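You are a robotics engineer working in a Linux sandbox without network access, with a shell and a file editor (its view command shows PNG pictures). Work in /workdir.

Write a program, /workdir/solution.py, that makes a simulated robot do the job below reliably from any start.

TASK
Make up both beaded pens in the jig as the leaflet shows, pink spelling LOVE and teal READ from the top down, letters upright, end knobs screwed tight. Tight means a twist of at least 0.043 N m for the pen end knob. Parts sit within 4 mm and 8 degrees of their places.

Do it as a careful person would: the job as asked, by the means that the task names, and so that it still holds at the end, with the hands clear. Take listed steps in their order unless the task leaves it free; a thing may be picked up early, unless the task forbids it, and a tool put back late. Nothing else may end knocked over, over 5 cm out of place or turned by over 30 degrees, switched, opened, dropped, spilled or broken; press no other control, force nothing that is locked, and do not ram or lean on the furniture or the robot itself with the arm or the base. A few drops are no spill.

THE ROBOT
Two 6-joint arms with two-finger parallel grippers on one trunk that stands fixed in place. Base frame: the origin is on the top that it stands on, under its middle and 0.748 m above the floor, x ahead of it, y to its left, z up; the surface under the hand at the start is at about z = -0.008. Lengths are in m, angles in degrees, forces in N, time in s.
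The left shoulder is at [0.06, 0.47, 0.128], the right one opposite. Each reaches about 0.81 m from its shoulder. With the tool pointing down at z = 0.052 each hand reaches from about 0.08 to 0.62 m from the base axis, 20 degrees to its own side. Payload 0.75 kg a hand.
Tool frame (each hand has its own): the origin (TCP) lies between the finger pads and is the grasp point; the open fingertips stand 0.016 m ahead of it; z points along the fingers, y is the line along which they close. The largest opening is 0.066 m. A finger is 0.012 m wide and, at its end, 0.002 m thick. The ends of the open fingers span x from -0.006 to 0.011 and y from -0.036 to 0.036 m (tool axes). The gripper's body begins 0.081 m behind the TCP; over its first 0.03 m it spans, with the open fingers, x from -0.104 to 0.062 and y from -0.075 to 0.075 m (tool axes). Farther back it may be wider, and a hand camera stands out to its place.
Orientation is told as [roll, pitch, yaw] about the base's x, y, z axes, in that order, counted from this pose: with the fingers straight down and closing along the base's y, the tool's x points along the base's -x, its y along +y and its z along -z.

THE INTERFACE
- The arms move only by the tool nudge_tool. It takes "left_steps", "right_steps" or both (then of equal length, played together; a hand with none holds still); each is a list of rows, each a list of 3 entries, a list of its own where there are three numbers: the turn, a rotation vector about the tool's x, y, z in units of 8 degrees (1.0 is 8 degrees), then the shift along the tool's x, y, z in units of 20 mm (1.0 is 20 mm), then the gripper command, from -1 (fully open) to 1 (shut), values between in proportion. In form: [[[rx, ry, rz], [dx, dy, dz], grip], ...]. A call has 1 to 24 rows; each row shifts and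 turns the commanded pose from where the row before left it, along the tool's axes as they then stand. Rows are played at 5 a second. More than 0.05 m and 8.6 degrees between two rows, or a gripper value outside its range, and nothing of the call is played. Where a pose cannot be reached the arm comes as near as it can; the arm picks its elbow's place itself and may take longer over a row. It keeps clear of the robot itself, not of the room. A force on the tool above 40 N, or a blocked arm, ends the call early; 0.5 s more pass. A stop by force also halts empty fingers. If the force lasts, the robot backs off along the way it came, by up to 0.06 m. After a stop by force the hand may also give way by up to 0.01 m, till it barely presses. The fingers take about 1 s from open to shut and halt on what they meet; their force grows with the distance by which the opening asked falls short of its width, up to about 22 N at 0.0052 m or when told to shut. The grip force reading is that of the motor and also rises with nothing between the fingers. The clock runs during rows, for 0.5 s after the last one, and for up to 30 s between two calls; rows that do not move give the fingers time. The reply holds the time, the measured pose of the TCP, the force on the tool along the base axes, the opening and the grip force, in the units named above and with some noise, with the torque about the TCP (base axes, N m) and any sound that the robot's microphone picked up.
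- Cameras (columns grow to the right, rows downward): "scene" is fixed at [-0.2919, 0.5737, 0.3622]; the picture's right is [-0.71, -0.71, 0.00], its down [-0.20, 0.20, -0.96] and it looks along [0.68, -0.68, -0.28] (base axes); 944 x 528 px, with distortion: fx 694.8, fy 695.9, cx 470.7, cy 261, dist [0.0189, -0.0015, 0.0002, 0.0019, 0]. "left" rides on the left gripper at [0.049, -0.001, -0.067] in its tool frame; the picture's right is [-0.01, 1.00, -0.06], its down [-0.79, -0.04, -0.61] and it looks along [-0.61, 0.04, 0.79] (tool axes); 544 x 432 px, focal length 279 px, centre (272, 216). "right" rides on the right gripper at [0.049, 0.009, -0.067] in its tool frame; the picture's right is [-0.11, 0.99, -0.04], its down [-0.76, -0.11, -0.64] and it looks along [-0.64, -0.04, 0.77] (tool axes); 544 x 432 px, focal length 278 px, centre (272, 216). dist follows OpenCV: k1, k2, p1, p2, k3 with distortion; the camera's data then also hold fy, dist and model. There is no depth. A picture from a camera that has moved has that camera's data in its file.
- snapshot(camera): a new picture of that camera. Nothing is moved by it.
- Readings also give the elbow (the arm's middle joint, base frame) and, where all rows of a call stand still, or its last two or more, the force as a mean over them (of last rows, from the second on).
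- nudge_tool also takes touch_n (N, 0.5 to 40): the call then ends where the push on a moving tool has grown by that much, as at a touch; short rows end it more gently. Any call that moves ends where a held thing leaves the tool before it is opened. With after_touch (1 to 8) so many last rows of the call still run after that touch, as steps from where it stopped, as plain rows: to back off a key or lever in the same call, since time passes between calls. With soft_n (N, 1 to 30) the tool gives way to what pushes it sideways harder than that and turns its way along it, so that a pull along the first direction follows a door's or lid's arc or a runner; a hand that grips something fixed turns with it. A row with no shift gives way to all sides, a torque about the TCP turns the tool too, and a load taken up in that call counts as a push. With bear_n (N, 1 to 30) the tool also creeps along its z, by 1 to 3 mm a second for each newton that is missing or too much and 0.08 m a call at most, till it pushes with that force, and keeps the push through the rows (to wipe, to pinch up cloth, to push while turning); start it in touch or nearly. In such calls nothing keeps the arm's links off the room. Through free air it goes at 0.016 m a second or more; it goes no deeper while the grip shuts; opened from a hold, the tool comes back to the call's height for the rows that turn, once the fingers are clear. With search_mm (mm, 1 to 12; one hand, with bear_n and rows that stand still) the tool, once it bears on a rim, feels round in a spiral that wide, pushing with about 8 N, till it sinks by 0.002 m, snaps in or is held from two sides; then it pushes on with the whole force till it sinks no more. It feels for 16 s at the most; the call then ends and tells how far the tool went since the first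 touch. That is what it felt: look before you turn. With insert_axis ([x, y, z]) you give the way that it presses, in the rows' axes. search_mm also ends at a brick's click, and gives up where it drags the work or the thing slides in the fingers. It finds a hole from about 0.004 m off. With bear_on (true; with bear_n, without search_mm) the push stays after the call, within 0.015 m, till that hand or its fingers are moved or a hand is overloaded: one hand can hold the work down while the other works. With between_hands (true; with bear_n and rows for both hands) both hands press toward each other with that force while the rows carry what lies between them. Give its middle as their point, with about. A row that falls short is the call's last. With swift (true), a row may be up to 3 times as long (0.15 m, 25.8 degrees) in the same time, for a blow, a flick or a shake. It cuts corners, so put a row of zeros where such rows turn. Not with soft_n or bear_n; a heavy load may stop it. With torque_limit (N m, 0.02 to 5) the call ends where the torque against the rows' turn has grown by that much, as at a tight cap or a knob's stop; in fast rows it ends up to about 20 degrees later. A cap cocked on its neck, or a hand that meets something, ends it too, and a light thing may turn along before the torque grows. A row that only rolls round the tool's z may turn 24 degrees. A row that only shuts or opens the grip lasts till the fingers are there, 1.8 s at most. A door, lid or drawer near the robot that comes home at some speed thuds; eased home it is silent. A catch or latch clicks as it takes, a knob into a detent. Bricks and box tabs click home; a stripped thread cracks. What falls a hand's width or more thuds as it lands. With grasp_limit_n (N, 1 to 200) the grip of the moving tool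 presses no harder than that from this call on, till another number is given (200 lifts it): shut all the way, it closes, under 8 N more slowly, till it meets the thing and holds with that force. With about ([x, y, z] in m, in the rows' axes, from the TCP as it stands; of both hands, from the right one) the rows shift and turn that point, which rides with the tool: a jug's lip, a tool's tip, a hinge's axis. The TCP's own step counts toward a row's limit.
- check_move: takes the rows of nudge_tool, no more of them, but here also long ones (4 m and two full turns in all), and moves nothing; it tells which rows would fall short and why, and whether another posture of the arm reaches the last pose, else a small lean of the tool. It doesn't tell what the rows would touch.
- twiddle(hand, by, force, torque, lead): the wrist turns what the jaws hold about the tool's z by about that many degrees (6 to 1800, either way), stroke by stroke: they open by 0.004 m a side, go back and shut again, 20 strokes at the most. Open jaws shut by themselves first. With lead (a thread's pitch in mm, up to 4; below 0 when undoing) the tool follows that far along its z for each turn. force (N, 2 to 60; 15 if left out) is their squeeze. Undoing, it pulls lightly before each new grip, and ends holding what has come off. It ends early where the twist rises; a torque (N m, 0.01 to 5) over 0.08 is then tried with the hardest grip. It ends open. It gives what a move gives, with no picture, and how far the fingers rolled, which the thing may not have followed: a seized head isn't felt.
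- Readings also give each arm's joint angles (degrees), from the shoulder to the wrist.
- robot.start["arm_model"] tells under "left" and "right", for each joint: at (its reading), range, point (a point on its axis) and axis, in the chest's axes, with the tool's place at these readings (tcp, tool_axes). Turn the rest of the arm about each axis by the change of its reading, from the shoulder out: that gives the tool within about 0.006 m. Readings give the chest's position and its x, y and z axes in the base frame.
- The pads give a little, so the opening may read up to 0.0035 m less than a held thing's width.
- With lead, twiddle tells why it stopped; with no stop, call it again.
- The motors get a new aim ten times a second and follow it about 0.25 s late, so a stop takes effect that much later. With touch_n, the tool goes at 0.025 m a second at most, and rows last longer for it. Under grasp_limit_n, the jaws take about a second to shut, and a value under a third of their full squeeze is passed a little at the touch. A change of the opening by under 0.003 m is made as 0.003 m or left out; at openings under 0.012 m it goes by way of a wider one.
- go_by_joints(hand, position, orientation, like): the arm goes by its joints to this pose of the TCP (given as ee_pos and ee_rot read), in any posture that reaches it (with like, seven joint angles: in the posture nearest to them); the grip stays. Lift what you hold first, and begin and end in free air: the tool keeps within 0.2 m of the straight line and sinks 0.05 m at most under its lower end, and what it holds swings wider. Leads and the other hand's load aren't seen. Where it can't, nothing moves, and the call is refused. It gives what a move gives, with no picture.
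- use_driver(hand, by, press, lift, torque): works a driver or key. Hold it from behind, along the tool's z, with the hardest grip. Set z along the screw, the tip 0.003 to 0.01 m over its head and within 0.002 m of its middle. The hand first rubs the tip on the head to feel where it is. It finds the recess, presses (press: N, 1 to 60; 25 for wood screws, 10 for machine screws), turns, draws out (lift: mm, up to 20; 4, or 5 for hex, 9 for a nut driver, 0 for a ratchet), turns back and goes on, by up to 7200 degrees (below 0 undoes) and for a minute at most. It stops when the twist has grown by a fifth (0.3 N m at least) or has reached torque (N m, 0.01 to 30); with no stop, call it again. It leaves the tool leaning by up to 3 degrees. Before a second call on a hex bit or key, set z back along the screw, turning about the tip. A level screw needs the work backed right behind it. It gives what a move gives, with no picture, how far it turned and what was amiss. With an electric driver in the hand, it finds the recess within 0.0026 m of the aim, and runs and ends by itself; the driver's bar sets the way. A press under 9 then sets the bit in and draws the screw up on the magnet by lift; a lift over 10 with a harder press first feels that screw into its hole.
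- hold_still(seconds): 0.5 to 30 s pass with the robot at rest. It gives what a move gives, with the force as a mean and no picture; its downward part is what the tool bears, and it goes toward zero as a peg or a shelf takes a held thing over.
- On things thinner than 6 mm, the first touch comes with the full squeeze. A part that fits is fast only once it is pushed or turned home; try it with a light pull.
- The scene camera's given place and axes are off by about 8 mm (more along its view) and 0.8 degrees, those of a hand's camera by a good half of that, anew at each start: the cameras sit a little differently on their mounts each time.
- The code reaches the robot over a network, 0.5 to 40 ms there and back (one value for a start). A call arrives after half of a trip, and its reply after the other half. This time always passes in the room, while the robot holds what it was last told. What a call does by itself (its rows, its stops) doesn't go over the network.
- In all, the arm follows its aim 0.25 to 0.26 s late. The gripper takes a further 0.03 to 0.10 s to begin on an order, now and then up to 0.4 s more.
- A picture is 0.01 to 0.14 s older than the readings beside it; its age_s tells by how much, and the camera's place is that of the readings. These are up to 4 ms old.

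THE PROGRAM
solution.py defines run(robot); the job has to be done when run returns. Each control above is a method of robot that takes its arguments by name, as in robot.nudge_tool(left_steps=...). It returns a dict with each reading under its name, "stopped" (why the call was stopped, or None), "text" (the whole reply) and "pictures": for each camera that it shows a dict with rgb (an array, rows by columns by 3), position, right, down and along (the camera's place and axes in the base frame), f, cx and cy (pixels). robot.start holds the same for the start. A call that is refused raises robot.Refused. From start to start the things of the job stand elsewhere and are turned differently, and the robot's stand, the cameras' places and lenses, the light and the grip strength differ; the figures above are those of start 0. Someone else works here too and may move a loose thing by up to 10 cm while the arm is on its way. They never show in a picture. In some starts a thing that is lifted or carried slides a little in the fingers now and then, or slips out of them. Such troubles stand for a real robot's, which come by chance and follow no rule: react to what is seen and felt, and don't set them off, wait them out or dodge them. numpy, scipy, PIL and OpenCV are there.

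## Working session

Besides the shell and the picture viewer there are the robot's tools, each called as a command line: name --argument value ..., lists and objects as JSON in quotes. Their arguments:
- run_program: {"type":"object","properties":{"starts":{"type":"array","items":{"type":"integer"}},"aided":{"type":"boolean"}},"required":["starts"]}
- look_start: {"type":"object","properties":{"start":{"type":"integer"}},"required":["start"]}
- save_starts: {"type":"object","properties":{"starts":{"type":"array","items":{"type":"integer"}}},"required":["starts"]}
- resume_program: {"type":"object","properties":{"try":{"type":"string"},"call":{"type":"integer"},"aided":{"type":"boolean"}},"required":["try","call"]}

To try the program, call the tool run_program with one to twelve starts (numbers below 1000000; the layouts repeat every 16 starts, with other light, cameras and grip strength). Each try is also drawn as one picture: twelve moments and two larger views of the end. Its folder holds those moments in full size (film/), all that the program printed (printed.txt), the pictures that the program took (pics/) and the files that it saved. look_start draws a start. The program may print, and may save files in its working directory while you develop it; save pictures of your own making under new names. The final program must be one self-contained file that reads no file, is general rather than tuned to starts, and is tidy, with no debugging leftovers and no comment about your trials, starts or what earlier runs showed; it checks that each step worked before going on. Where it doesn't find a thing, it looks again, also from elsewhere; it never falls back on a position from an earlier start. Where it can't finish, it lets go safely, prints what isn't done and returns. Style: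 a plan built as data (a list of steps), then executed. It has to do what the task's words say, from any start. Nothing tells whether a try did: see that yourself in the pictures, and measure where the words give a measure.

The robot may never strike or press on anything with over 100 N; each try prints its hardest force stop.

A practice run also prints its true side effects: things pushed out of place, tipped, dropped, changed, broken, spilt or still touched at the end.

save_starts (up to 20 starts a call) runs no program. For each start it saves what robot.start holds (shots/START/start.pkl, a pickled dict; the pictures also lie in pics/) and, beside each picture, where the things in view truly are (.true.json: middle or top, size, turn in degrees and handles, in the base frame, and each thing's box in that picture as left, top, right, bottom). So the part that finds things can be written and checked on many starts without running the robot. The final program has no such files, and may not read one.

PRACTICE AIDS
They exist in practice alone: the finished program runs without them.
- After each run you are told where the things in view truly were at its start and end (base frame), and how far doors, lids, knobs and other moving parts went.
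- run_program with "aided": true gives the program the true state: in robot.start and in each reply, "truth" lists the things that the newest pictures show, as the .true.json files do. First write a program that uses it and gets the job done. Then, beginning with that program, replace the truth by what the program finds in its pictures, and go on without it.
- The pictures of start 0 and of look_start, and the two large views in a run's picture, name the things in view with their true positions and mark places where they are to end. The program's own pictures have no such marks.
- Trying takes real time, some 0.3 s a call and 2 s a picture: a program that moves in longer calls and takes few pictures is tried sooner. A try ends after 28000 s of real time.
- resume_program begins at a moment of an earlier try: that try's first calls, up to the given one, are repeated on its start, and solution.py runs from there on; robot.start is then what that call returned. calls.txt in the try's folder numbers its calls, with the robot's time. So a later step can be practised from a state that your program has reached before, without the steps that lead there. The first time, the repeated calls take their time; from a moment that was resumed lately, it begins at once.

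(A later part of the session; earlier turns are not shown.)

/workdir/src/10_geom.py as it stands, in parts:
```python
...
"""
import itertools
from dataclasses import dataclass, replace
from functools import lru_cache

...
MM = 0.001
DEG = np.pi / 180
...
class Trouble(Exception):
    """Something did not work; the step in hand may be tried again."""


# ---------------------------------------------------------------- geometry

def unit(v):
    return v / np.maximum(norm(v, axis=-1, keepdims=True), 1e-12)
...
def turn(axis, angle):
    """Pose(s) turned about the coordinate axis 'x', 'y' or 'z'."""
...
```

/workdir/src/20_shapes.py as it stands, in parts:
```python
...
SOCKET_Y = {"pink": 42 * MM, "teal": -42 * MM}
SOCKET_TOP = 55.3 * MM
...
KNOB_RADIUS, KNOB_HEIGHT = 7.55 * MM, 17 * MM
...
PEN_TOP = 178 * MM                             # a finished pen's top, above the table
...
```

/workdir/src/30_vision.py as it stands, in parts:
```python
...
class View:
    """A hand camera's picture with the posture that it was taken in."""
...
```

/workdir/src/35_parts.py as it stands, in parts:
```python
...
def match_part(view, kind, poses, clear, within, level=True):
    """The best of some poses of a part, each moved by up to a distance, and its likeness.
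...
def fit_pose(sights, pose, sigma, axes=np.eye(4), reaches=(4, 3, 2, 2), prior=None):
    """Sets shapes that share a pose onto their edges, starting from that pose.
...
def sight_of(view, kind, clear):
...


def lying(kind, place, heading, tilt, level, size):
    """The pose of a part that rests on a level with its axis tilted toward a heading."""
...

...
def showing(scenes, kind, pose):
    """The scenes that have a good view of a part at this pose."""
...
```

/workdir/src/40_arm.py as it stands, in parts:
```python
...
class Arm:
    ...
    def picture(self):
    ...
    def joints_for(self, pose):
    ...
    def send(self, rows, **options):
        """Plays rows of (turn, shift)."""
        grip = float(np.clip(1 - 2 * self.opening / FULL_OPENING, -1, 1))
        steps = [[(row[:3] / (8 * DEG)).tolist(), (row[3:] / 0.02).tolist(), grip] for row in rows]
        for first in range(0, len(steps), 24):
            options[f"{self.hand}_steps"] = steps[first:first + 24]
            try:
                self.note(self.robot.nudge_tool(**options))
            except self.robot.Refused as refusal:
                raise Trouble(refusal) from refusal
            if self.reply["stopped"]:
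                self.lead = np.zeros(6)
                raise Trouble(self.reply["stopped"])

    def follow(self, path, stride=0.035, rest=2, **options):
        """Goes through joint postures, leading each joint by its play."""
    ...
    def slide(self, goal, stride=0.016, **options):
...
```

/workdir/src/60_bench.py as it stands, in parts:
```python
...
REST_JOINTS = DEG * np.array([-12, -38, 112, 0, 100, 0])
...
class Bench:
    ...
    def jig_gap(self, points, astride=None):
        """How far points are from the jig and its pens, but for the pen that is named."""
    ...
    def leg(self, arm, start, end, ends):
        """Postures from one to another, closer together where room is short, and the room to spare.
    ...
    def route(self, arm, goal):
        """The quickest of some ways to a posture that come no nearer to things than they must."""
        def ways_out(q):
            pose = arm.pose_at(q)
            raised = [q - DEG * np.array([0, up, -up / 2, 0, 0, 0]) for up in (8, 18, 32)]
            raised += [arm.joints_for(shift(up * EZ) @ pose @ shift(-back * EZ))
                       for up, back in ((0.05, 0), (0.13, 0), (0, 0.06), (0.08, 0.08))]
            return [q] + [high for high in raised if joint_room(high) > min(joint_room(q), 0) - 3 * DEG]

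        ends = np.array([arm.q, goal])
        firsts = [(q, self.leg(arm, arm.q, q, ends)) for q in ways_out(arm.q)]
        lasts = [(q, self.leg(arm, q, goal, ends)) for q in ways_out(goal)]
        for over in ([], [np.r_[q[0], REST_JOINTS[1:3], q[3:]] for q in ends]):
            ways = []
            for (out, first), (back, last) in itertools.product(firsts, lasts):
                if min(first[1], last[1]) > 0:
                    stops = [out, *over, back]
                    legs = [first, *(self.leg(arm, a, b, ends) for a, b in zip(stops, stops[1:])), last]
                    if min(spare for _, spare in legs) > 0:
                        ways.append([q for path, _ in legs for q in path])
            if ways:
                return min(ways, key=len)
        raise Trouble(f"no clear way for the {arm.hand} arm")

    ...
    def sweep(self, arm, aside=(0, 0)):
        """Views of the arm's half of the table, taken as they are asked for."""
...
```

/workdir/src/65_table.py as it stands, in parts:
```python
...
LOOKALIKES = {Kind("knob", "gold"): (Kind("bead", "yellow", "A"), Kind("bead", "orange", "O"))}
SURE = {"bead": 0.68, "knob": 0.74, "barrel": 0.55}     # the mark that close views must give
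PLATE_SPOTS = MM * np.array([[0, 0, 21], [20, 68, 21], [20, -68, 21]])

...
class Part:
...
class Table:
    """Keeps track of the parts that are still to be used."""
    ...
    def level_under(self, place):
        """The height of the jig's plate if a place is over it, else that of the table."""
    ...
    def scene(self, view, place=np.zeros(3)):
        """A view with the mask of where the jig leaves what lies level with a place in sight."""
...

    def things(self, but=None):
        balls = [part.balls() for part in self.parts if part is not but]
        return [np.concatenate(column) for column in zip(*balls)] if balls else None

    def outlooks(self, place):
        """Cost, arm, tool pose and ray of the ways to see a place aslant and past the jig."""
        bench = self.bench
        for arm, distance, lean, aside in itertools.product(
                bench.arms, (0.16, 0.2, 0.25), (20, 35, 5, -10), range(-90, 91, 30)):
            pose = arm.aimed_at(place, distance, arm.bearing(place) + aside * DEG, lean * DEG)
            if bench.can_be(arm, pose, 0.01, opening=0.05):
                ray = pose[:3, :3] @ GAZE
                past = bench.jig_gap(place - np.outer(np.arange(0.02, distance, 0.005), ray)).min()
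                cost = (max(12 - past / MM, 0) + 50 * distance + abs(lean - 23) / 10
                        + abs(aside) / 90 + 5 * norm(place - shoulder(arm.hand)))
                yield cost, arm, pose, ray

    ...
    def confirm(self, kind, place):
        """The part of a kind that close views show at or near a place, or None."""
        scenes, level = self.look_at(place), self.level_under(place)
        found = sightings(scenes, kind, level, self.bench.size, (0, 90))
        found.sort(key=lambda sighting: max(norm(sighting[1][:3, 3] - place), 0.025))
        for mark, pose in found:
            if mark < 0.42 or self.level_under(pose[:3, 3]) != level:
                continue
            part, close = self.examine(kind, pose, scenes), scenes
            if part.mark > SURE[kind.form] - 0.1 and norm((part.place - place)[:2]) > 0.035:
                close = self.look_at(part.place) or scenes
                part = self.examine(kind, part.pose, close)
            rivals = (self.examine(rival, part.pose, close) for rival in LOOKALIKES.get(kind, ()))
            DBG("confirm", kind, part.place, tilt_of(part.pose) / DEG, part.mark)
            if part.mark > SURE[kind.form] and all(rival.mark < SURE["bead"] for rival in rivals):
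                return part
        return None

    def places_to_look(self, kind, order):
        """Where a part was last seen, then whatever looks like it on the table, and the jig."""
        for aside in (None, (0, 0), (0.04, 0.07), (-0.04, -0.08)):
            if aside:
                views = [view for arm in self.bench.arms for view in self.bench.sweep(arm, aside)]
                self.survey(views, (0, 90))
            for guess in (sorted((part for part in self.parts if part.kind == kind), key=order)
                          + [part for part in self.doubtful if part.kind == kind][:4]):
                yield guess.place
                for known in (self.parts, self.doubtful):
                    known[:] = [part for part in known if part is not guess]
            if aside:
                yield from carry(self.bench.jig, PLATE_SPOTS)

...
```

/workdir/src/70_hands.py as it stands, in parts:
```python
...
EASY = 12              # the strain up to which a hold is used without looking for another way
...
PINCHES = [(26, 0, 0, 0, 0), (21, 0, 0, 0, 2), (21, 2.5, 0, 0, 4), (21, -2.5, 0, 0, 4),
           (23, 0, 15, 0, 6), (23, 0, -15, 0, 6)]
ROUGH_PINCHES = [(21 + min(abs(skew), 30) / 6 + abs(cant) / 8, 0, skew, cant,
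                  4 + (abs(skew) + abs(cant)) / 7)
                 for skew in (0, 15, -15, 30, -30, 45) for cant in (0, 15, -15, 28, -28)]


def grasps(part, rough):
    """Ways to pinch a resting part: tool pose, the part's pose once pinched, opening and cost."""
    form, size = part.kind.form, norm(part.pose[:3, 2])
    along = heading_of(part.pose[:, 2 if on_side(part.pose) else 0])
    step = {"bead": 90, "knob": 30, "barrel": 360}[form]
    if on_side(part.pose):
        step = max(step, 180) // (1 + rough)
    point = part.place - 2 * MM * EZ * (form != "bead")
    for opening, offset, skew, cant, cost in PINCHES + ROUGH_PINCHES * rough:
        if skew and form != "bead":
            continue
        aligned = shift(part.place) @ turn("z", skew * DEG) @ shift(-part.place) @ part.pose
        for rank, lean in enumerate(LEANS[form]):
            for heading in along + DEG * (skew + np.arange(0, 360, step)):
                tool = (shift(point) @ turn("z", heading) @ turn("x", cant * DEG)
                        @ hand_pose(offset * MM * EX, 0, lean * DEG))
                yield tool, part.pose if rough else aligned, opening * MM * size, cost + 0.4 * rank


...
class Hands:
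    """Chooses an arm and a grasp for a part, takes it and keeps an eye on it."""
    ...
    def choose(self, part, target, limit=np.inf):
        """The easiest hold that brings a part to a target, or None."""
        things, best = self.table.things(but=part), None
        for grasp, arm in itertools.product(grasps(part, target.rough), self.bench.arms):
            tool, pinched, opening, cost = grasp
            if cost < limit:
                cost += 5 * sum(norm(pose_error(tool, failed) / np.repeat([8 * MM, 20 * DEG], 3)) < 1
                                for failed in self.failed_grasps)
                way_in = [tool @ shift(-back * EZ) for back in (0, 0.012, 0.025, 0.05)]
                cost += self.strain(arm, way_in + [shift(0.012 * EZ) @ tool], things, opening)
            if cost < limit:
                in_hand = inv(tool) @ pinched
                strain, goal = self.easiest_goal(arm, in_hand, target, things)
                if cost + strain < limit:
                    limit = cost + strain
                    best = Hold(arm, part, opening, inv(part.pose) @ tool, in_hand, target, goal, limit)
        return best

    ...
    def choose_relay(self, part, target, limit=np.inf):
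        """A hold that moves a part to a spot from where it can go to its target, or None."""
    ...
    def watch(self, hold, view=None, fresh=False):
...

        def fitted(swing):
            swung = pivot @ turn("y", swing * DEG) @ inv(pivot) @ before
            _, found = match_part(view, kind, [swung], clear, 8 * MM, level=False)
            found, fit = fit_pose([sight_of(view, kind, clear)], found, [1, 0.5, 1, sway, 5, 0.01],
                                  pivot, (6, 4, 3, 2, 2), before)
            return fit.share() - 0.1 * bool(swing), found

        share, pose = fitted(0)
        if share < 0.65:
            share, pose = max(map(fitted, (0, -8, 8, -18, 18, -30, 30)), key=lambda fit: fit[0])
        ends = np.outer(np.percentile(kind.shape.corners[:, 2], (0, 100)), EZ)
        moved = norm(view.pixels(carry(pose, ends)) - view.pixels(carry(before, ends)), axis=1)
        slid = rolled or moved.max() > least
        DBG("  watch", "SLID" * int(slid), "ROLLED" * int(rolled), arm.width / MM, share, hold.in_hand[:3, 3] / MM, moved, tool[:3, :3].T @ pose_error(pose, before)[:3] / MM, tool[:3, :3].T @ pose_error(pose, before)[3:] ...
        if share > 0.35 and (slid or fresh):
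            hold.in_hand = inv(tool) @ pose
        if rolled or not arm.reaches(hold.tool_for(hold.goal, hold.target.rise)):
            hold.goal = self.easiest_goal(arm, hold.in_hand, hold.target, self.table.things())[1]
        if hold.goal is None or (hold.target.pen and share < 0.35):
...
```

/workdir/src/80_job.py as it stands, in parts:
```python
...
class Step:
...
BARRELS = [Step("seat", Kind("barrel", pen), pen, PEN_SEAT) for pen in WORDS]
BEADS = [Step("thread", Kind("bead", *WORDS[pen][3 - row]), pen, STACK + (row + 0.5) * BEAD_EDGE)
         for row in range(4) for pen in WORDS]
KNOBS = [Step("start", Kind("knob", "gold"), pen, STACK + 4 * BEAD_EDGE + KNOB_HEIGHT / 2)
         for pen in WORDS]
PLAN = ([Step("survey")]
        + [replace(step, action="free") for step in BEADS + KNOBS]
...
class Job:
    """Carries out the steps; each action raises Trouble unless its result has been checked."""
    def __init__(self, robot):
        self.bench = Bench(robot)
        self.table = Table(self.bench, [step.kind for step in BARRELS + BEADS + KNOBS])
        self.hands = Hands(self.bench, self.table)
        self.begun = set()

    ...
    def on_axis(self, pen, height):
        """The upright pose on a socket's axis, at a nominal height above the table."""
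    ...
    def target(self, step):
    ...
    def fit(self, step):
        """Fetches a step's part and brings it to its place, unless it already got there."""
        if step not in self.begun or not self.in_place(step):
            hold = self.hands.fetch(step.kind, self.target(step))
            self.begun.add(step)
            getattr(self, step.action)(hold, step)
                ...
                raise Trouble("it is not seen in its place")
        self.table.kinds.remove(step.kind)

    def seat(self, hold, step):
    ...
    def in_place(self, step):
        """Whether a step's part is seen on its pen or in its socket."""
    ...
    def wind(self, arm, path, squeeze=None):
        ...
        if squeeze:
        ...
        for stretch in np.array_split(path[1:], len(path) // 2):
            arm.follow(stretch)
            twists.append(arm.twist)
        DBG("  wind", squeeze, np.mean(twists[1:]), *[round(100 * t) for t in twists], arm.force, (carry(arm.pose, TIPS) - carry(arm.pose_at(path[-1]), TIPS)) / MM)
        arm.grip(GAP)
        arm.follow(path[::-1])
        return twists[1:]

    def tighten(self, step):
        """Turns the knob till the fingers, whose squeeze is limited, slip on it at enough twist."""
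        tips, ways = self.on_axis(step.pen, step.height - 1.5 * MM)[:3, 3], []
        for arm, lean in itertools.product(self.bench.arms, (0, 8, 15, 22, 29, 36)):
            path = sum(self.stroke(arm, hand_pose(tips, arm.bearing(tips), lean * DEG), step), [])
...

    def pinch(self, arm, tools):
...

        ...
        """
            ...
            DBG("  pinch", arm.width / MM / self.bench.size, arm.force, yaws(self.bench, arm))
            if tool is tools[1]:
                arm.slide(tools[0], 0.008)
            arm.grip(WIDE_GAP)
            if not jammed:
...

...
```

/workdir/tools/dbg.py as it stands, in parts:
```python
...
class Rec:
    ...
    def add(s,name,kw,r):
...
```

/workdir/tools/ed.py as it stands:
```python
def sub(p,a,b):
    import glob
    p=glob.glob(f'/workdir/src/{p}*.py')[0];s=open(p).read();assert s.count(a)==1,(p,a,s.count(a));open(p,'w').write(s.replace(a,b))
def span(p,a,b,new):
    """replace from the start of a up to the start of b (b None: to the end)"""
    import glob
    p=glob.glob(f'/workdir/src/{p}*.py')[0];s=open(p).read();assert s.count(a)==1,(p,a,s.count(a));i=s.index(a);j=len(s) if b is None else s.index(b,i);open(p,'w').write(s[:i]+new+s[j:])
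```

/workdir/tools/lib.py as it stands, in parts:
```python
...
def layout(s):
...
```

```bash
cd /workdir && cat > /tmp/e.py <<'EOF'
exec(open('/workdir/tools/ed.py').read())
span('60','        for over in ([], [np.r_[q[0]','            if ways:','''        folded = [np.r_[q[0], REST_JOINTS[1:3], q[3:]] for q in ends]
        for least, over in itertools.product((0, -3 * MM), ([], folded)):
            ways = []
            for (out, first), (back, last) in itertools.product(firsts, lasts):
                if min(first[1], last[1]) > least:
                    stops = [out, *over, back]
                    legs = [self.leg(arm, a, b, ends) for a, b in zip(stops, stops[1:])]
                    if min(spare for _, spare in legs) > least:
                        ways.append([q for path, _ in (first, *legs, last) for q in path])
''')
span('70','        def fitted(swing):','        ends = np.outer(np.percentile','''        def fitted(swing, within=8 * MM):
            guess = pivot @ turn("y", swing * DEG) @ inv(pivot) @ before
            _, guess = match_part(view, kind, [guess], clear, within, level=False)
            found, fit = fit_pose([sight_of(view, kind, clear)], guess, [1, 0.5, 1, sway, 5, 0.01],
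                                  pivot, (6, 4, 3, 2, 2), before)
            return fit.share() - 0.1 * bool(swing), found

        fits = [fitted(0)]
        if fits[0][0] < 0.65:
            fits += [fitted(0, 0), *map(fitted, (-8, 8, -18, 18, -30, 30))]
        share, pose = max(fits, key=lambda fit: fit[0])
''')
sub('70','''    for opening, offset, skew, cant, cost in PINCHES + ROUGH_PINCHES * rough:
        if skew and form != "bead":
            continue''','''    for opening, offset, skew, cant, cost in PINCHES + ROUGH_PINCHES * rough:
        if (skew and form != "bead") or (abs(offset) > 5 and form != "barrel"):
            continue''')
sub('70','''for cant in (0, 15, -15, 28, -28)]
''','''for cant in (0, 15, -15, 28, -28)]
ROUGH_PINCHES += [(22, offset, 0, 0, 3) for offset in (12, -12, 24)]
''')
sub('70','things, best = self.table.things(but=part), None','things, best = self.table.things(part, target.rough), None')
span('65','    def things(self','    def outlooks','''    def things(self, but=None, cores=False):
        """Balls that cover the other parts, or only their cores if a finger may brush them."""
        balls = [part.balls() for part in self.parts if part is not but]
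        if not balls:
            return None
        middles, radii = (np.concatenate(column) for column in zip(*balls))
        return middles, radii / (2 if cores else 1)

''')
EOF
python /tmp/e.py && cat > tools/t33.py <<'EOF'
# map of where a dropped part can be seen and recovered (pens standing)
exec(open('/workdir/tools/lib.py').read())
DBG=lambda *a:0
Table.bare=lambda s,p,sc:True
s=int(sys.argv[1]);form=sys.argv[2];fine=len(sys.argv)>3
b,tb=layout(s);J=Job.__new__(Job);J.bench,J.table=b,tb;H=J.hands=Hands(b,tb);b.tops=dict.fromkeys(SOCKET_Y,PEN_TOP)
st={'bead':BEADS[3],'knob':KNOBS[0],'barrel':BARRELS[1]}[form];rng=np.random.default_rng(0);t0=time.time()
if form=='barrel': b.tops['teal']=SOCKET_TOP
def go(arm,pose,opening=None): arm.q=arm.joints_for(pose);arm.width=arm.opening=opening or arm.opening
b.go=go
for a in b.arms: a.look=(lambda a:lambda:View(a.picture(),a))(a)
sc=[[tb.scene(v) for a in b.arms for v in b.sweep(a,aside)] for aside in ((0,0),(.04,.07),(-.04,-.08))]
j=b.jig[:3,3];print('jig',j)
xs=j[0]+np.arange(.12,-.081,-.02) if fine else np.arange(.56,-.05,-.06);ys=j[1]+np.arange(.14,-.141,-.02) if fine else np.arange(.64,-.65,-.08)
for x in xs:
    row=''
    for y in ys:
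        p=np.array([x,y,0]);P=lying(st.kind,p,rng.uniform(0,6.3),90*DEG,tb.level_under(p),b.size);part=Part(st.kind,P,1);tb.parts=[part];b.open_places=[np.zeros(3)]
        if b.jig_gap(part.balls()[0]).min()<.0065 or np.hypot(x,y)<.05 or np.hypot(x-.06,abs(y)-.47)<.08: row+=' ## ';continue
        seen=[bool(showing(k,st.kind,P)) for k in sc];c=' ' if seen[0] or P[2,3]>b.level+.015 else ',' if any(seen) else '?'
        if not any(True for _ in tb.outlooks(part.place)): row+=c+'V  ';continue
        b.open_places.append(part.place);T=J.target(st);h=H.choose(part,T)
        if h and h.strain<EASY: row+=c+'.  ';continue
        h2=H.choose_relay(part,T,h.strain-5 if h else np.inf)
        row+=c+((('R' if h2.target.rough else 'r')+f'{min(h2.strain,99):<2.0f}') if h2 else f'd{min(h.strain,99):<2.0f}' if h else 'X  ')
    print(f'{x:5.2f}',row,flush=True)
print(time.time()-t0)
EOF
(timeout 550 python tools/t33.py 5 bead > /tmp/o1.txt 2>&1 & timeout 550 python tools/t33.py 0 bead f > /tmp/o2.txt 2>&1; wait; cat /tmp/o1.txt /tmp/o2.txt)
```

```text
jig [ 0.357 -0.106 -0.002]
 0.56 ?r9 ?R5 ,R5  R5  R5  R4  r8  R6 ,R15 R12 R4  .   R5  .  ,R5 ?R5 ?R5 
 0.50 ,r14 R5  r9  R5  R5  R5  R4  r14,r9  .   .   R5  .   R5  .   R5 ,R5 
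 0.44 ,r14 R6  r16 R5  R6  r10 r7  r11 R4  d13 .   .   R5  .   .   R5 ,R5 
 0.38 ?r7  R5  R5  r8  r13 r12 r10 r7  R4  R32 R14 .   .   .   .   .  ,.  
 0.32  r7  r7  r9  r13 r16 r12 r7  r8  .   R8  R7  .   .   .   .   .   .  
 0.26  r9  r9  r7  r8  r7  r7  r7  .   .   .   .   .   .   .   .   .   .  
 0.20  r8  r8  r8  r24 r19 r7  r7  .   .   .   .   .   .   .   .   .   .  
 0.14 ?r7 ,r9 ,R8  r8  r8  r16 R5  .   R5  .   .   .   .   R7  R8 ,.   .  
 0.08 ?R5 ?R7  ##  ##  r8  r8  .   r8  R11 .   .   .   .   ##  ## ?R7 ?.  
 0.02 ?R5 ?r8  ## ?r12,R5 ,r7 ,r7 ,R8  ## ,R15,.  ,.  ,.   .   ## ?.  ?.  
-0.04 ?r7 ?R6 ?r9 ?R7 ?r8 ?r9 ?R5 ?R7  ## ?.  ?.  ?.  ?.  ?R7 ?.  ?R6 ?.  
152.25371170043945
jig [ 0.351 -0.041 -0.008]
 0.47  R5  R5  R5  R6  R13 R5  .   R8  .   R7  R5  R5  R5  R5  R5 
 0.45  R5  R6  d14 R11 R8  R15 R14 .   d12 .   .   R5  R5  R5  .  
 0.43  R5  .   R5  R7  R13 r10 d15 R15 R17 d18 d15 d12 .   .   .  
 0.41  R4  R6  R5  R5  R11 R12 d17 R14 R16 R10 R11 R4  .   .   .  
 0.39  .   .   .   R12,R18 R19?R24?d20 R33 R19 R21 d15 .   .   .  
 0.37  .   .   R7  ##  R8  R21 X   R18 X   R18 .   ##  .   .   .  
 0.35  R5  R4  .   ##  ##  ##  X   R23 X   ##  ##  ##  .   .   .  
 0.33  .   .   R5  ##  R8  R17 R8  R7  R9  R15 .   ##  .   .   .  
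 0.31  .   .   R5  ##  .   R8  R6  .   R6  R8  .   ##  .   .   .  
 0.29  .   .   .   R6  .   .   .   R5  R6  .   .   R6  .   .   .  
 0.27  .   .   .   .   .   .   .   R5  .   .   .   .   .   .   .  
299.4657955169678
```

```bash
cd /workdir && cat > tools/ky.py <<'EOF'
# knob yaw relative to its barrel over the end of a run
import sys,pickle,numpy as np,re
for d in sys.argv[1:]:
    D='/workdir/runs/'+d.replace('_','_start');log=pickle.load(open(D+'/log.pkl','rb'))
    S={m[2]+m[3]:int(m[1]) for m in re.finditer(r'#(\d+) STEP \d+ (\w+) .*\((\w+) pen',open(D+'/dbg.txt').read())}
    for pen in ('pink','teal'):
        out=[];last=None
        for i in range(S.get('tighten'+pen,1e9) if 'tighten'+pen in S else len(log),len(log)):
            if i==S.get('squarepink'): out.append('||')
            if log[i][0]!='snapshot': continue
            T=log[i][2].get('truth',[]);B=[u for u in T if pen+' pen' in u['name']]
            K=[t for t in T if B and 'knob' in t['name'] and np.linalg.norm(np.subtract(B[0]['centre'],t['centre'])[:2])<.02]
            if K:
                y=round((K[0]['yaw']-B[0]['yaw'])%360)
                if y!=last: out.append(str(y))
                last=y
        k=out.index('||') if '||' in out else len(out)
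        print(d,pen,*out[max(k-9,0):k+5],'...',*out[-3:])
EOF
python tools/ky.py 035_26 035_21 035_29 035_31 035_17 035_20 035_27
```

```text
035_26 pink 278 319 359 41 78 118 161 87 70 || 69 70 ... || 69 70
035_26 teal 36 75 117 163 206 249 289 233 || ... 289 233 ||
035_21 pink 167 216 264 308 352 37 242 232 || ... 242 232 ||
035_21 teal 54 95 133 170 213 257 170 || 169 170 169 170 ... 169 170 169
035_29 pink 75 76 75 76 75 76 75 76 75 || 76 75 ... || 76 75
035_29 teal 37 85 129 175 218 262 304 346 123 || 113 114 113 ... 113 114 113
035_31 pink 260 110 318 166 17 221 73 287 271 || ... 287 271 ||
035_31 teal 184 225 264 309 354 39 136 || 135 136 135 ... 135 136 135
035_17 pink 337 16 57 102 147 189 352 || ... 189 352 ||
035_17 teal 82 125 165 201 240 282 82 || 83 82 ... || 83 82
035_20 pink 233 285 329 15 59 105 13 14 || 13 14 13 14 ... 14 13 14
035_20 teal 208 260 310 354 39 85 3 || 4 3 4 ... 4 3 4
035_27 pink 344 33 80 125 171 215 262 243 242 || 243 ... 242 || 243
035_27 teal 350 176 59 251 80 320 150 337 169 || 162 163 162 163 ... 163 162 163
```

```bash
cd /workdir && for a in "29 23" "27 21" "27 23" "26 21" "31 21"; do set -- $a; echo "== $a"; awk "/STEP $2 /,/STEP $(($2+1)) /" runs/035_start$1/dbg.txt | tail -9 | cut -d' ' -f1,5,6,7 | tr '\n' ';'; echo; done; python tools/kz.py 035_29 4000 4130 teal
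```

```text
== 29 23
#4010 2016 0.029 15.4;#4015 2100 0.02 15.4;#4020 2177 0.02 15.4;#4033 2254 0.033 15.4;#4060 2338 0.026 15.4;#4073 2422 0.026 15.4;#4086 2499 0.056 14.8;#4108 2555 0.11 15.4;#4111 the beads (pink;
== 27 21
#1096 2289 0.001 13.6;#1101 2366 0.008 13.6;#1106 2443 0.021 13.6;#1111 2520 0.012 13.6;#1141 2604 0.089 14.3;#1162 2660 0.037 13.9;#1187 2716 0.028 13.9;#1200 2772 0.061 13.6;#1203 the gold knob;
== 27 23
#1707 2282 0.021 13.9;#1719 2345 0.007 13.9;#1724 2401 0.014 13.9;#1737 2457 0.03 13.9;#1747 2520 0.02 13.6;#1752 2576 0.024 13.6;#1765 2632 0.07 13.6;#1783 2681 0.079 13.6;#1786 the beads (pink;
== 26 21
#1071 2268 0.052 14.;#1094 2324 0.046 14.;#1111 2380 0.05 14.;#1132 2436 0.054 14.;#1151 2492 0.054 14.;#1174 2548 0.054 14.;#1195 2604 0.051 14.;#1214 2660 0.071 14.;#1217 the gold knob;
== 31 21
#1063 1463 0.021 16.3;#1068 1540 0.019 16.3;#1078 1617 0.004 16.;#1091 1694 0.025 16.;#1101 1771 0.001 16.3;#1114 1848 0.048 16.3;#1134 1925 0.071 16.3;#1151 1981 0.074 16.;#1154 the gold knob;
4004:z158.0 t0 y-93 | 4038:z158.0 t0 y-51 | 4090:z157.0 t0 y85 | 4118:z157.0 t0 y79
```

```bash
cd /workdir && cat > /tmp/e.py <<'EOF'
exec(open('/workdir/tools/ed.py').read())
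sub('10','''import itertools
''','''import itertools
from contextlib import suppress
''')
sub('10','''the step in hand may be tried again."""
''','''the step in hand may be tried again."""


class Slipped(Trouble):
    """A move ended early because the fingers lost their hold."""
''')
sub('40','''                raise Trouble(self.reply["stopped"])''','''                reason = self.reply["stopped"]
                raise (Slipped if "left the tool" in reason else Trouble)(reason)''')
sub('80','''            arm.follow(stretch)
            twists.append(arm.twist)
''','''            with suppress(Slipped):
                arm.follow(stretch)
            twists.append(arm.twist)
        missing = arm.width < KNOB_RADIUS
''')
sub('80','''        arm.follow(path[::-1])
        return twists[1:]''','''        arm.follow(path[::-1])
        if missing:
            raise Trouble("it is not between the fingers")
        return twists[1:]''')
sub('80','''            if tool is tools[1]:
                arm.slide(tools[0], 0.008)''','''            if tool is tools[1]:
                with suppress(Slipped):
                    arm.slide(tools[0], 0.008)''')
sub('80','''PLAN = ([Step("survey")]''','''PARTS = BARRELS + BEADS + KNOBS
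PLAN = ([Step("survey")]''')
sub('80','[step.kind for step in BARRELS + BEADS + KNOBS])','[step.kind for step in PARTS])')
sub('80','''        if step not in self.begun or not self.in_place(step):
''','''        self.table.kinds = [later.kind for later in PARTS[PARTS.index(step):]]
        if step not in self.begun or not self.in_place(step):
''')
sub('80','''        self.table.kinds.remove(step.kind)
''','')
sub('80','''        tips, ways = self.on_axis(step.pen, step.height - 1.5 * MM)[:3, 3], []
''','''        if step in self.begun:
            self.fit(replace(step, action="start"))
        self.begun.add(step)
        tips, ways = self.on_axis(step.pen, step.height - 1.5 * MM)[:3, 3], []
''')
sub('65','"knob": 0.74','"knob": 0.68')
sub('65','SURE[kind.form] - 0.1 and','SURE[kind.form] - 0.18 and')
sub('65','''PLATE_SPOTS = MM * np.array([[0, 0, 21], [20, 68, 21], [20, -68, 21]])''','''# Places on and behind the jig (in its frame) that a sweep over the table does not show.
NOOKS = MM * np.array([[0, 0, 21], [20, 68, 21], [20, -68, 21], [50, 28, 8], [50, -28, 8]])''')
sub('65','PLATE_SPOTS)','NOOKS)')
EOF
python /tmp/e.py && python tools/build.py
```

```text
(no output)
```

run_program --starts '[35,37,39,40,44,45,46,48]' --aided true

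```text
start 35: the program ran to its end; ended at 2255 s after 1677 calls; force stops 0; side effects: none; picture: runs/037_start35/film.png
truly, at the start (base frame, m): pink pen barrel middle [0.251, 0.244, 0.012], turned 82.0 degrees; white letter bead middle [0.322, -0.133, 0.001], turned -158.0 degrees; purple letter bead middle [0.361, 0.133, 0.001], turned -132.0 degrees; orange letter bead middle [0.422, -0.179, 0.001], turned 169.0 degrees; red letter bead middle [0.446, -0.059, 0.001], turned 126.0 degrees; teal pen barrel middle [0.296, 0.222, 0.012], turned 67.0 degrees; green letter bead middle [0.37, -0.159, 0.001], turned 126.0 degrees; yellow letter bead middle [0.522, -0.216, 0.001], turned 26.0 degrees; white letter bead middle [0.4, -0.079, 0.001], turned 18.0 degrees; blue letter bead middle [0.305, 0.123, 0.001], turned -104.0 degrees; pen end knob middle [0.407, 0.107, 0.002], turned -91.0 degrees; pen rest middle [0.284, 0.253, 0.001], turned -110.0 degrees; leaflet middle [0.594, 0.099, 0.126], turned -84.0 degrees; flower type block middle [0.256, 0.438, 0.005], turned -100.0 degrees; letter b type block middle [0.312, 0.47, 0.005], turned -101.0 degrees; letter i type block middle [0.187, 0.446, 0.006], turned -94.0 degrees
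truly, at the end (base frame, m): pink pen barrel middle [0.339, 0.05, 0.085], turned -24.0 degrees; white letter bead middle [0.339, 0.049, 0.103], turned -172.0 degrees; purple letter bead middle [0.338, 0.049, 0.118], turned -173.0 degrees; orange letter bead middle [0.338, 0.05, 0.133], turned -83.0 degrees; red letter bead middle [0.339, 0.05, 0.148], turned 97.0 degrees; teal pen barrel middle [0.349, -0.033, 0.085], turned -24.0 degrees; green letter bead middle [0.35, -0.034, 0.103], turned -81.0 degrees; yellow letter bead middle [0.351, -0.034, 0.118], turned 99.0 degrees; white letter bead middle [0.351, -0.034, 0.133], turned 9.0 degrees; blue letter bead middle [0.351, -0.034, 0.148], turned -84.0 degrees; pen end knob middle [0.339, 0.05, 0.164], turned 45.0 degrees; pen end knob middle [0.352, -0.033, 0.164], turned -135.0 degrees; letter s type block middle [0.245, 0.52, 0.006], turned -41.0 degrees; letter l type block middle [0.177, 0.511, 0.006], turned -95.0 degrees; letter i type block middle [0.224, 0.576, 0.006], turned -37.0 degrees; letter i type block middle [0.187, 0.446, 0.006], turned -94.0 degrees

start 37: the program ran to its end; ended at 1933 s after 1542 calls; force stops 0; side effects: none; picture: runs/037_start37/film.png
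truly, at the start (base frame, m): pink pen barrel middle [0.361, 0.118, 0.017], turned 86.0 degrees; white letter bead middle [0.113, -0.248, 0.005], turned -61.0 degrees; purple letter bead middle [0.367, -0.246, 0.005], turned 57.0 degrees; orange letter bead middle [0.423, -0.177, 0.005], turned 6.0 degrees; red letter bead middle [0.345, -0.346, 0.005], turned -6.0 degrees; teal pen barrel middle [0.412, 0.119, 0.017], turned 86.0 degrees; green letter bead middle [0.172, -0.158, 0.005], turned 35.0 degrees; yellow letter bead middle [0.276, -0.418, 0.005], turned -106.0 degrees; white letter bead middle [0.291, -0.11, 0.005], turned 36.0 degrees; blue letter bead middle [0.219, -0.025, 0.005], turned 100.0 degrees; pen end knob middle [0.258, -0.166, 0.006], turned -108.0 degrees; pen end knob middle [0.213, 0.088, 0.006], turned -140.0 degrees; pen rest middle [0.388, 0.143, 0.006], turned -89.0 degrees; leaflet middle [0.581, -0.235, 0.137], turned -100.0 degrees; letter b type block middle [0.373, 0.334, 0.009], turned -68.0 degrees
truly, at the end (base frame, m): pink pen barrel middle [0.358, -0.074, 0.091], turned -32.0 degrees; white letter bead middle [0.358, -0.074, 0.109], turned 89.0 degrees; purple letter bead middle [0.358, -0.074, 0.124], turned -91.0 degrees; orange letter bead middle [0.359, -0.075, 0.139], turned -91.0 degrees; red letter bead middle [0.359, -0.074, 0.154], turned -2.0 degrees; blue letter bead middle [0.36, -0.158, 0.154], turned 180.0 degrees; pen end knob middle [0.358, -0.074, 0.171], turned -160.0 degrees; pen end knob middle [0.36, -0.159, 0.171], turned 138.0 degrees; letter b type block middle [0.373, 0.334, 0.009], turned -68.0 degrees

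start 39: the program ran to its end; ended at 2153 s after 1662 calls; force stops 0; side effects: none; picture: runs/037_start39/film.png
truly, at the start (base frame, m): pink pen barrel middle [0.326, 0.183, 0.01], turned 46.0 degrees; white letter bead middle [0.26, 0.07, -0.001], turned 19.0 degrees; purple letter bead middle [0.288, -0.309, -0.001], turned -47.0 degrees; orange letter bead middle [0.251, -0.066, -0.001], turned -14.0 degrees; red letter bead middle [0.356, -0.125, -0.001], turned -40.0 degrees; teal pen barrel middle [0.373, 0.197, 0.01], turned 10.0 degrees; green letter bead middle [0.473, 0.045, -0.001], turned 36.0 degrees; yellow letter bead middle [0.268, -0.176, -0.001], turned -89.0 degrees; white letter bead middle [0.45, -0.133, -0.001], turned -21.0 degrees; blue letter bead middle [0.445, -0.198, -0.001], turned -77.0 degrees; pen end knob middle [0.21, -0.037, 0.0], turned -137.0 degrees; pen end knob middle [0.208, 0.286, 0.0], turned -37.0 degrees; pen rest middle [0.344, 0.205, -0.001], turned -76.0 degrees; leaflet middle [0.612, 0.088, 0.132], turned -82.0 degrees; flower type block middle [0.245, 0.415, 0.003], turned -77.0 degrees; letter i type block middle [0.184, 0.46, 0.002], turned -41.0 degrees
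truly, at the end (base frame, m): pink pen barrel middle [0.346, 0.061, 0.081], turned -89.0 degrees; white letter bead middle [0.354, -0.021, 0.128], turned 94.0 degrees; purple letter bead middle [0.347, 0.062, 0.113], turned -175.0 degrees; orange letter bead middle [0.347, 0.062, 0.128], turned 3.0 degrees; red letter bead middle [0.346, 0.061, 0.142], turned -86.0 degrees; teal pen barrel middle [0.353, -0.021, 0.081], turned -27.0 degrees; green letter bead middle [0.354, -0.02, 0.098], turned 93.0 degrees; yellow letter bead middle [0.354, -0.021, 0.113], turned 3.0 degrees; white letter bead middle [0.346, 0.061, 0.098], turned 97.0 degrees; blue letter bead middle [0.354, -0.02, 0.142], turned 3.0 degrees; pen end knob middle [0.347, 0.061, 0.158], turned -174.0 degrees; pen end knob middle [0.354, -0.02, 0.158], turned -12.0 degrees; letter s type block middle [0.254, 0.541, 0.003], turned -127.0 degrees; letter l type block middle [0.188, 0.542, 0.003], turned -103.0 degrees; letter i type block middle [0.184, 0.46, 0.002], turned -41.0 degrees; flower type block middle [0.245, 0.415, 0.003], turned -77.0 degrees

start 40: the program ran to its end; ended at 2430 s after 1858 calls; force stops 0; side effects: none; picture: runs/037_start40/film.png
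truly, at the start (base frame, m): pink pen barrel middle [0.167, 0.235, 0.01], turned 87.0 degrees; white letter bead middle [0.243, -0.018, 0.0], turned 114.0 degrees; purple letter bead middle [0.335, -0.242, 0.0], turned -144.0 degrees; orange letter bead middle [0.351, -0.329, 0.0], turned 90.0 degrees; red letter bead middle [0.53, -0.158, 0.0], turned 93.0 degrees; teal pen barrel middle [0.214, 0.246, 0.01], turned 84.0 degrees; green letter bead middle [0.204, 0.035, 0.0], turned -140.0 degrees; yellow letter bead middle [0.449, 0.096, 0.0], turned 48.0 degrees; white letter bead middle [0.434, -0.064, 0.0], turned 167.0 degrees; blue letter bead middle [0.454, -0.169, 0.0], turned -165.0 degrees; pen end knob middle [0.447, 0.032, 0.001], turned -163.0 degrees; pen end knob middle [0.386, 0.326, 0.001], turned -83.0 degrees; leaflet middle [0.584, 0.175, 0.115], turned -84.0 degrees; pen rest middle [0.187, 0.262, 0.0], turned -77.0 degrees; letter b type block middle [0.314, 0.499, 0.004], turned -67.0 degrees
truly, at the end (base frame, m): pink pen barrel middle [0.344, 0.089, 0.089], turned 36.0 degrees; white letter bead middle [0.344, 0.089, 0.107], turned 95.0 degrees; purple letter bead middle [0.345, 0.089, 0.123], turned 4.0 degrees; orange letter bead middle [0.345, 0.089, 0.139], turned -85.0 degrees; red letter bead middle [0.345, 0.089, 0.155], turned -176.0 degrees; teal pen barrel middle [0.355, 0.002, 0.089], turned -24.0 degrees; green letter bead middle [0.354, 0.001, 0.107], turned -176.0 degrees; yellow letter bead middle [0.354, 0.002, 0.123], turned 4.0 degrees; white letter bead middle [0.355, 0.002, 0.139], turned -86.0 degrees; blue letter bead middle [0.355, 0.002, 0.155], turned -176.0 degrees; pen end knob middle [0.345, 0.09,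 0.172], turned -46.0 degrees; pen end knob middle [0.355, 0.002, 0.172], turned 94.0 degrees; letter s type block middle [0.225, 0.558, 0.004], turned -75.0 degrees; flower type block middle [0.269, 0.456, 0.004], turned -135.0 degrees; letter b type block middle [0.314, 0.499, 0.004], turned -67.0 degrees; heart type block middle [0.291, 0.599, 0.004], turned -30.0 degrees

start 44: the program ran to its end; ended at 2182 s after 1667 calls; force stops 0; side effects: none; picture: runs/037_start44/film.png
truly, at the start (base frame, m): pink pen barrel middle [0.227, 0.277, 0.017], turned 49.0 degrees; white letter bead middle [0.203, 0.047, 0.007], turned 150.0 degrees; purple letter bead middle [0.118, -0.073, 0.007], turned -110.0 degrees; orange letter bead middle [0.429, -0.182, 0.007], turned 172.0 degrees; red letter bead middle [0.412, -0.03, 0.007], turned -86.0 degrees; teal pen barrel middle [0.273, 0.282, 0.017], turned 112.0 degrees; green letter bead middle [0.482, -0.053, 0.007], turned 102.0 degrees; yellow letter bead middle [0.227, -0.159, 0.007], turned -133.0 degrees; white letter bead middle [0.343, 0.158, 0.007], turned 97.0 degrees; blue letter bead middle [0.252, 0.101, 0.007], turned -148.0 degrees; pen end knob middle [0.2, 0.142, 0.007], turned 168.0 degrees; pen end knob middle [0.358, 0.263, 0.007], turned 29.0 degrees; pen rest middle [0.251, 0.297, 0.007], turned -84.0 degrees; leaflet middle [0.615, 0.035, 0.126], turned -83.0 degrees; flower type block middle [0.304, 0.439, 0.011], turned -52.0 degrees; letter i type block middle [0.191, 0.478, 0.01], turned -75.0 degrees
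truly, at the end (base frame, m): pink pen barrel middle [0.355, 0.076, 0.086], turned 36.0 degrees; white letter bead middle [0.355, 0.075, 0.103], turned -179.0 degrees; purple letter bead middle [0.356, 0.075, 0.118], turned -177.0 degrees; orange letter bead middle [0.355, 0.075, 0.132], turned -88.0 degrees; red letter bead middle [0.356, 0.074, 0.146], turned 2.0 degrees; teal pen barrel middle [0.363, -0.002, 0.086], turned -26.0 degrees; green letter bead middle [0.364, -0.002, 0.103], turned -174.0 degrees; yellow letter bead middle [0.363, -0.002, 0.118], turned -174.0 degrees; white letter bead middle [0.364, -0.002, 0.132], turned -175.0 degrees; blue letter bead middle [0.364, -0.002, 0.146], turned -88.0 degrees; pen end knob middle [0.355, 0.074, 0.162], turned -171.0 degrees; pen end knob middle [0.365, -0.002, 0.162], turned 108.0 degrees; letter i type block middle [0.191, 0.478, 0.01], turned -75.0 degrees; letter s type block middle [0.253, 0.564, 0.012], turned -29.0 degrees; letter l type block middle [0.198, 0.563, 0.011], turned -125.0 degrees; letter b type block middle [0.326, 0.511, 0.011], turned -46.0 degrees
free the red L bead (pink pen): the red L bead is no longer where it was

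start 45: the program ran to its end; ended at 2386 s after 1798 calls; force stops 0; side effects: none; picture: runs/037_start45/film.png
truly, at the start (base frame, m): pink pen barrel middle [0.201, 0.147, 0.012], turned 97.0 degrees; white letter bead middle [0.363, -0.142, 0.002], turned 60.0 degrees; purple letter bead middle [0.47, -0.171, 0.002], turned -62.0 degrees; orange letter bead middle [0.298, -0.247, 0.002], turned 147.0 degrees; red letter bead middle [0.418, -0.162, 0.002], turned -22.0 degrees; teal pen barrel middle [0.25, 0.153, 0.012], turned 97.0 degrees; green letter bead middle [0.432, -0.049, 0.002], turned -65.0 degrees; yellow letter bead middle [0.382, -0.207, 0.002], turned -74.0 degrees; white letter bead middle [0.178, 0.04, 0.002], turned 77.0 degrees; blue letter bead middle [0.112, -0.208, 0.002], turned 42.0 degrees; pen end knob middle [0.345, 0.15, 0.003], turned -44.0 degrees; pen end knob middle [0.369, 0.328, 0.003], turned -5.0 degrees; pen rest middle [0.22, 0.177, 0.002], turned -85.0 degrees; leaflet middle [0.614, -0.06, 0.127], turned -91.0 degrees
truly, at the end (base frame, m): pink pen barrel middle [0.352, 0.021, 0.086], turned -92.0 degrees; white letter bead middle [0.352, 0.021, 0.104], turned -92.0 degrees; purple letter bead middle [0.352, 0.021, 0.119], turned -2.0 degrees; orange letter bead middle [0.352, 0.02, 0.134], turned 88.0 degrees; red letter bead middle [0.353, 0.021, 0.149], turned -2.0 degrees; teal pen barrel middle [0.349, -0.063, 0.086], turned -31.0 degrees; green letter bead middle [0.348, -0.063, 0.104], turned 176.0 degrees; yellow letter bead middle [0.347, -0.063, 0.119], turned -94.0 degrees; white letter bead middle [0.346, -0.064, 0.134], turned 86.0 degrees; blue letter bead middle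 [0.346, -0.064, 0.149], turned 175.0 degrees; pen end knob middle [0.346, -0.063, 0.166], turned 44.0 degrees; pen end knob middle [0.352, 0.021, 0.166], turned 82.0 degrees; letter s type block middle [0.312, 0.512, 0.007], turned -84.0 degrees; letter x type block middle [0.243, 0.581, 0.006], turned -104.0 degrees; flower type block middle [0.279, 0.406, 0.006], turned -113.0 degrees; letter i type block middle [0.301, 0.577, 0.005], turned -136.0 degrees
thread the blue R bead (teal pen): stopped in row 17 (right hand): the held thing left the tool; the commanded pose is now the measured one

start 46: the program ran to its end; ended at 2215 s after 1640 calls; force stops 0; side effects: none; picture: runs/037_start46/film.png
truly, at the start (base frame, m): pink pen barrel middle [0.297, 0.114, 0.01], turned -89.0 degrees; white letter bead middle [0.406, 0.003, -0.001], turned -30.0 degrees; purple letter bead middle [0.444, -0.337, -0.001], turned -44.0 degrees; orange letter bead middle [0.356, -0.014, -0.001], turned 26.0 degrees; red letter bead middle [0.333, -0.443, -0.001], turned -135.0 degrees; teal pen barrel middle [0.34, 0.101, 0.01], turned -87.0 degrees; green letter bead middle [0.213, -0.025, -0.001], turned 38.0 degrees; yellow letter bead middle [0.33, -0.331, -0.001], turned 127.0 degrees; white letter bead middle [0.306, -0.166, -0.001], turned 88.0 degrees; blue letter bead middle [0.411, -0.044, -0.001], turned -74.0 degrees; pen end knob middle [0.45, -0.037, -0.001], turned 44.0 degrees; pen end knob middle [0.422, 0.252, -0.001], turned 148.0 degrees; pen rest middle [0.323, 0.119, 0.0], turned -105.0 degrees; flower type block middle [0.254, 0.305, 0.003], turned -60.0 degrees; letter b type block middle [0.316, 0.351, 0.003], turned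 -68.0 degrees; leaflet middle [0.608, -0.122, 0.134], turned -84.0 degrees
truly, at the end (base frame, m): pink pen barrel middle [0.351, -0.064, 0.076], turned -30.0 degrees; white letter bead middle [0.351, -0.064, 0.093], turned -84.0 degrees; purple letter bead middle [0.351, -0.064, 0.107], turned 5.0 degrees; orange letter bead middle [0.351, -0.064, 0.121], turned 4.0 degrees; red letter bead middle [0.351, -0.063, 0.134], turned -84.0 degrees; blue letter bead middle [0.358, -0.141, 0.134], turned 93.0 degrees; pen end knob middle [0.358, -0.141, 0.15], turned -5.0 degrees; pen end knob middle [0.351, -0.064, 0.15], turned -50.0 degrees; letter x type block middle [0.188, 0.486, 0.003], turned -35.0 degrees; type chase middle [0.325, 0.66, 0.001], turned -107.0 degrees; letter e type block middle [0.398, 0.429, 0.003], turned -131.0 degrees; leaflet middle [0.556, 0.647, 0.134], turned -85.0 degrees; spacing bar middle [0.207, 0.823, -0.001], turned -87.0 degrees; spacing bar middle [0.161, 0.819, -0.001], turned -83.0 degrees; spacing bar middle [0.253, 0.827, -0.001], turned -84.0 degrees; side stick middle [0.299, 0.831, 0.0], turned 5.0 degrees
thread the green D bead (teal pen): the green D bead is no longer where it was

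start 48: the program ran to its end; ended at 2318 s after 1763 calls; force stops 0; side effects: none; picture: runs/037_start48/film.png
truly, at the start (base frame, m): pink pen barrel middle [0.219, 0.216, 0.009], turned 60.0 degrees; white letter bead middle [0.416, -0.089, -0.001], turned 51.0 degrees; purple letter bead middle [0.395, 0.001, -0.001], turned -97.0 degrees; orange letter bead middle [0.423, -0.21, -0.001], turned -150.0 degrees; red letter bead middle [0.253, 0.038, -0.001], turned 59.0 degrees; teal pen barrel middle [0.264, 0.192, 0.009], turned 60.0 degrees; green letter bead middle [0.319, -0.296, -0.001], turned -31.0 degrees; yellow letter bead middle [0.438, -0.115, -0.001], turned -24.0 degrees; white letter bead middle [0.353, -0.2, -0.001], turned 82.0 degrees; blue letter bead middle [0.264, -0.013, -0.001], turned 2.0 degrees; pen end knob middle [0.407, 0.035, 0.0], turned -68.0 degrees; pen end knob middle [0.398, 0.183, 0.0], turned -37.0 degrees; pen rest middle [0.251, 0.221, -0.001], turned -119.0 degrees; leaflet middle [0.589, 0.005, 0.122], turned -93.0 degrees; flower type block middle [0.286, 0.389, 0.003], turned -103.0 degrees; letter b type block middle [0.359, 0.414, 0.004], turned -97.0 degrees
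truly, at the end (base frame, m): pink pen barrel middle [0.349, 0.0, 0.08], turned -89.0 degrees; white letter bead middle [0.352, -0.08, 0.126], turned -179.0 degrees; purple letter bead middle [0.348, 0.0, 0.112], turned -90.0 degrees; orange letter bead middle [0.348, 0.0, 0.126], turned -90.0 degrees; red letter bead middle [0.348, -0.001, 0.141], turned 90.0 degrees; teal pen barrel middle [0.351, -0.08, 0.08], turned -30.0 degrees; green letter bead middle [0.351, -0.08, 0.097], turned 94.0 degrees; yellow letter bead middle [0.352, -0.08, 0.112], turned -179.0 degrees; white letter bead middle [0.348, 0.0, 0.097], turned 89.0 degrees; blue letter bead middle [0.351, -0.08, 0.141], turned 90.0 degrees; pen end knob middle [0.351, -0.081, 0.157], turned -158.0 degrees; pen end knob middle [0.348, -0.001, 0.157], turned -157.0 degrees; letter l type block middle [0.213, 0.482, 0.003], turned -83.0 degrees; letter x type block middle [0.21, 0.539, 0.003], turned -41.0 degrees; letter s type block middle [0.281, 0.471, 0.004], turned -63.0 degrees; letter i type block middle [0.282, 0.561, 0.004], turned -100.0 degrees
thread the orange O bead (pink pen): the orange O bead is no longer where it was
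```

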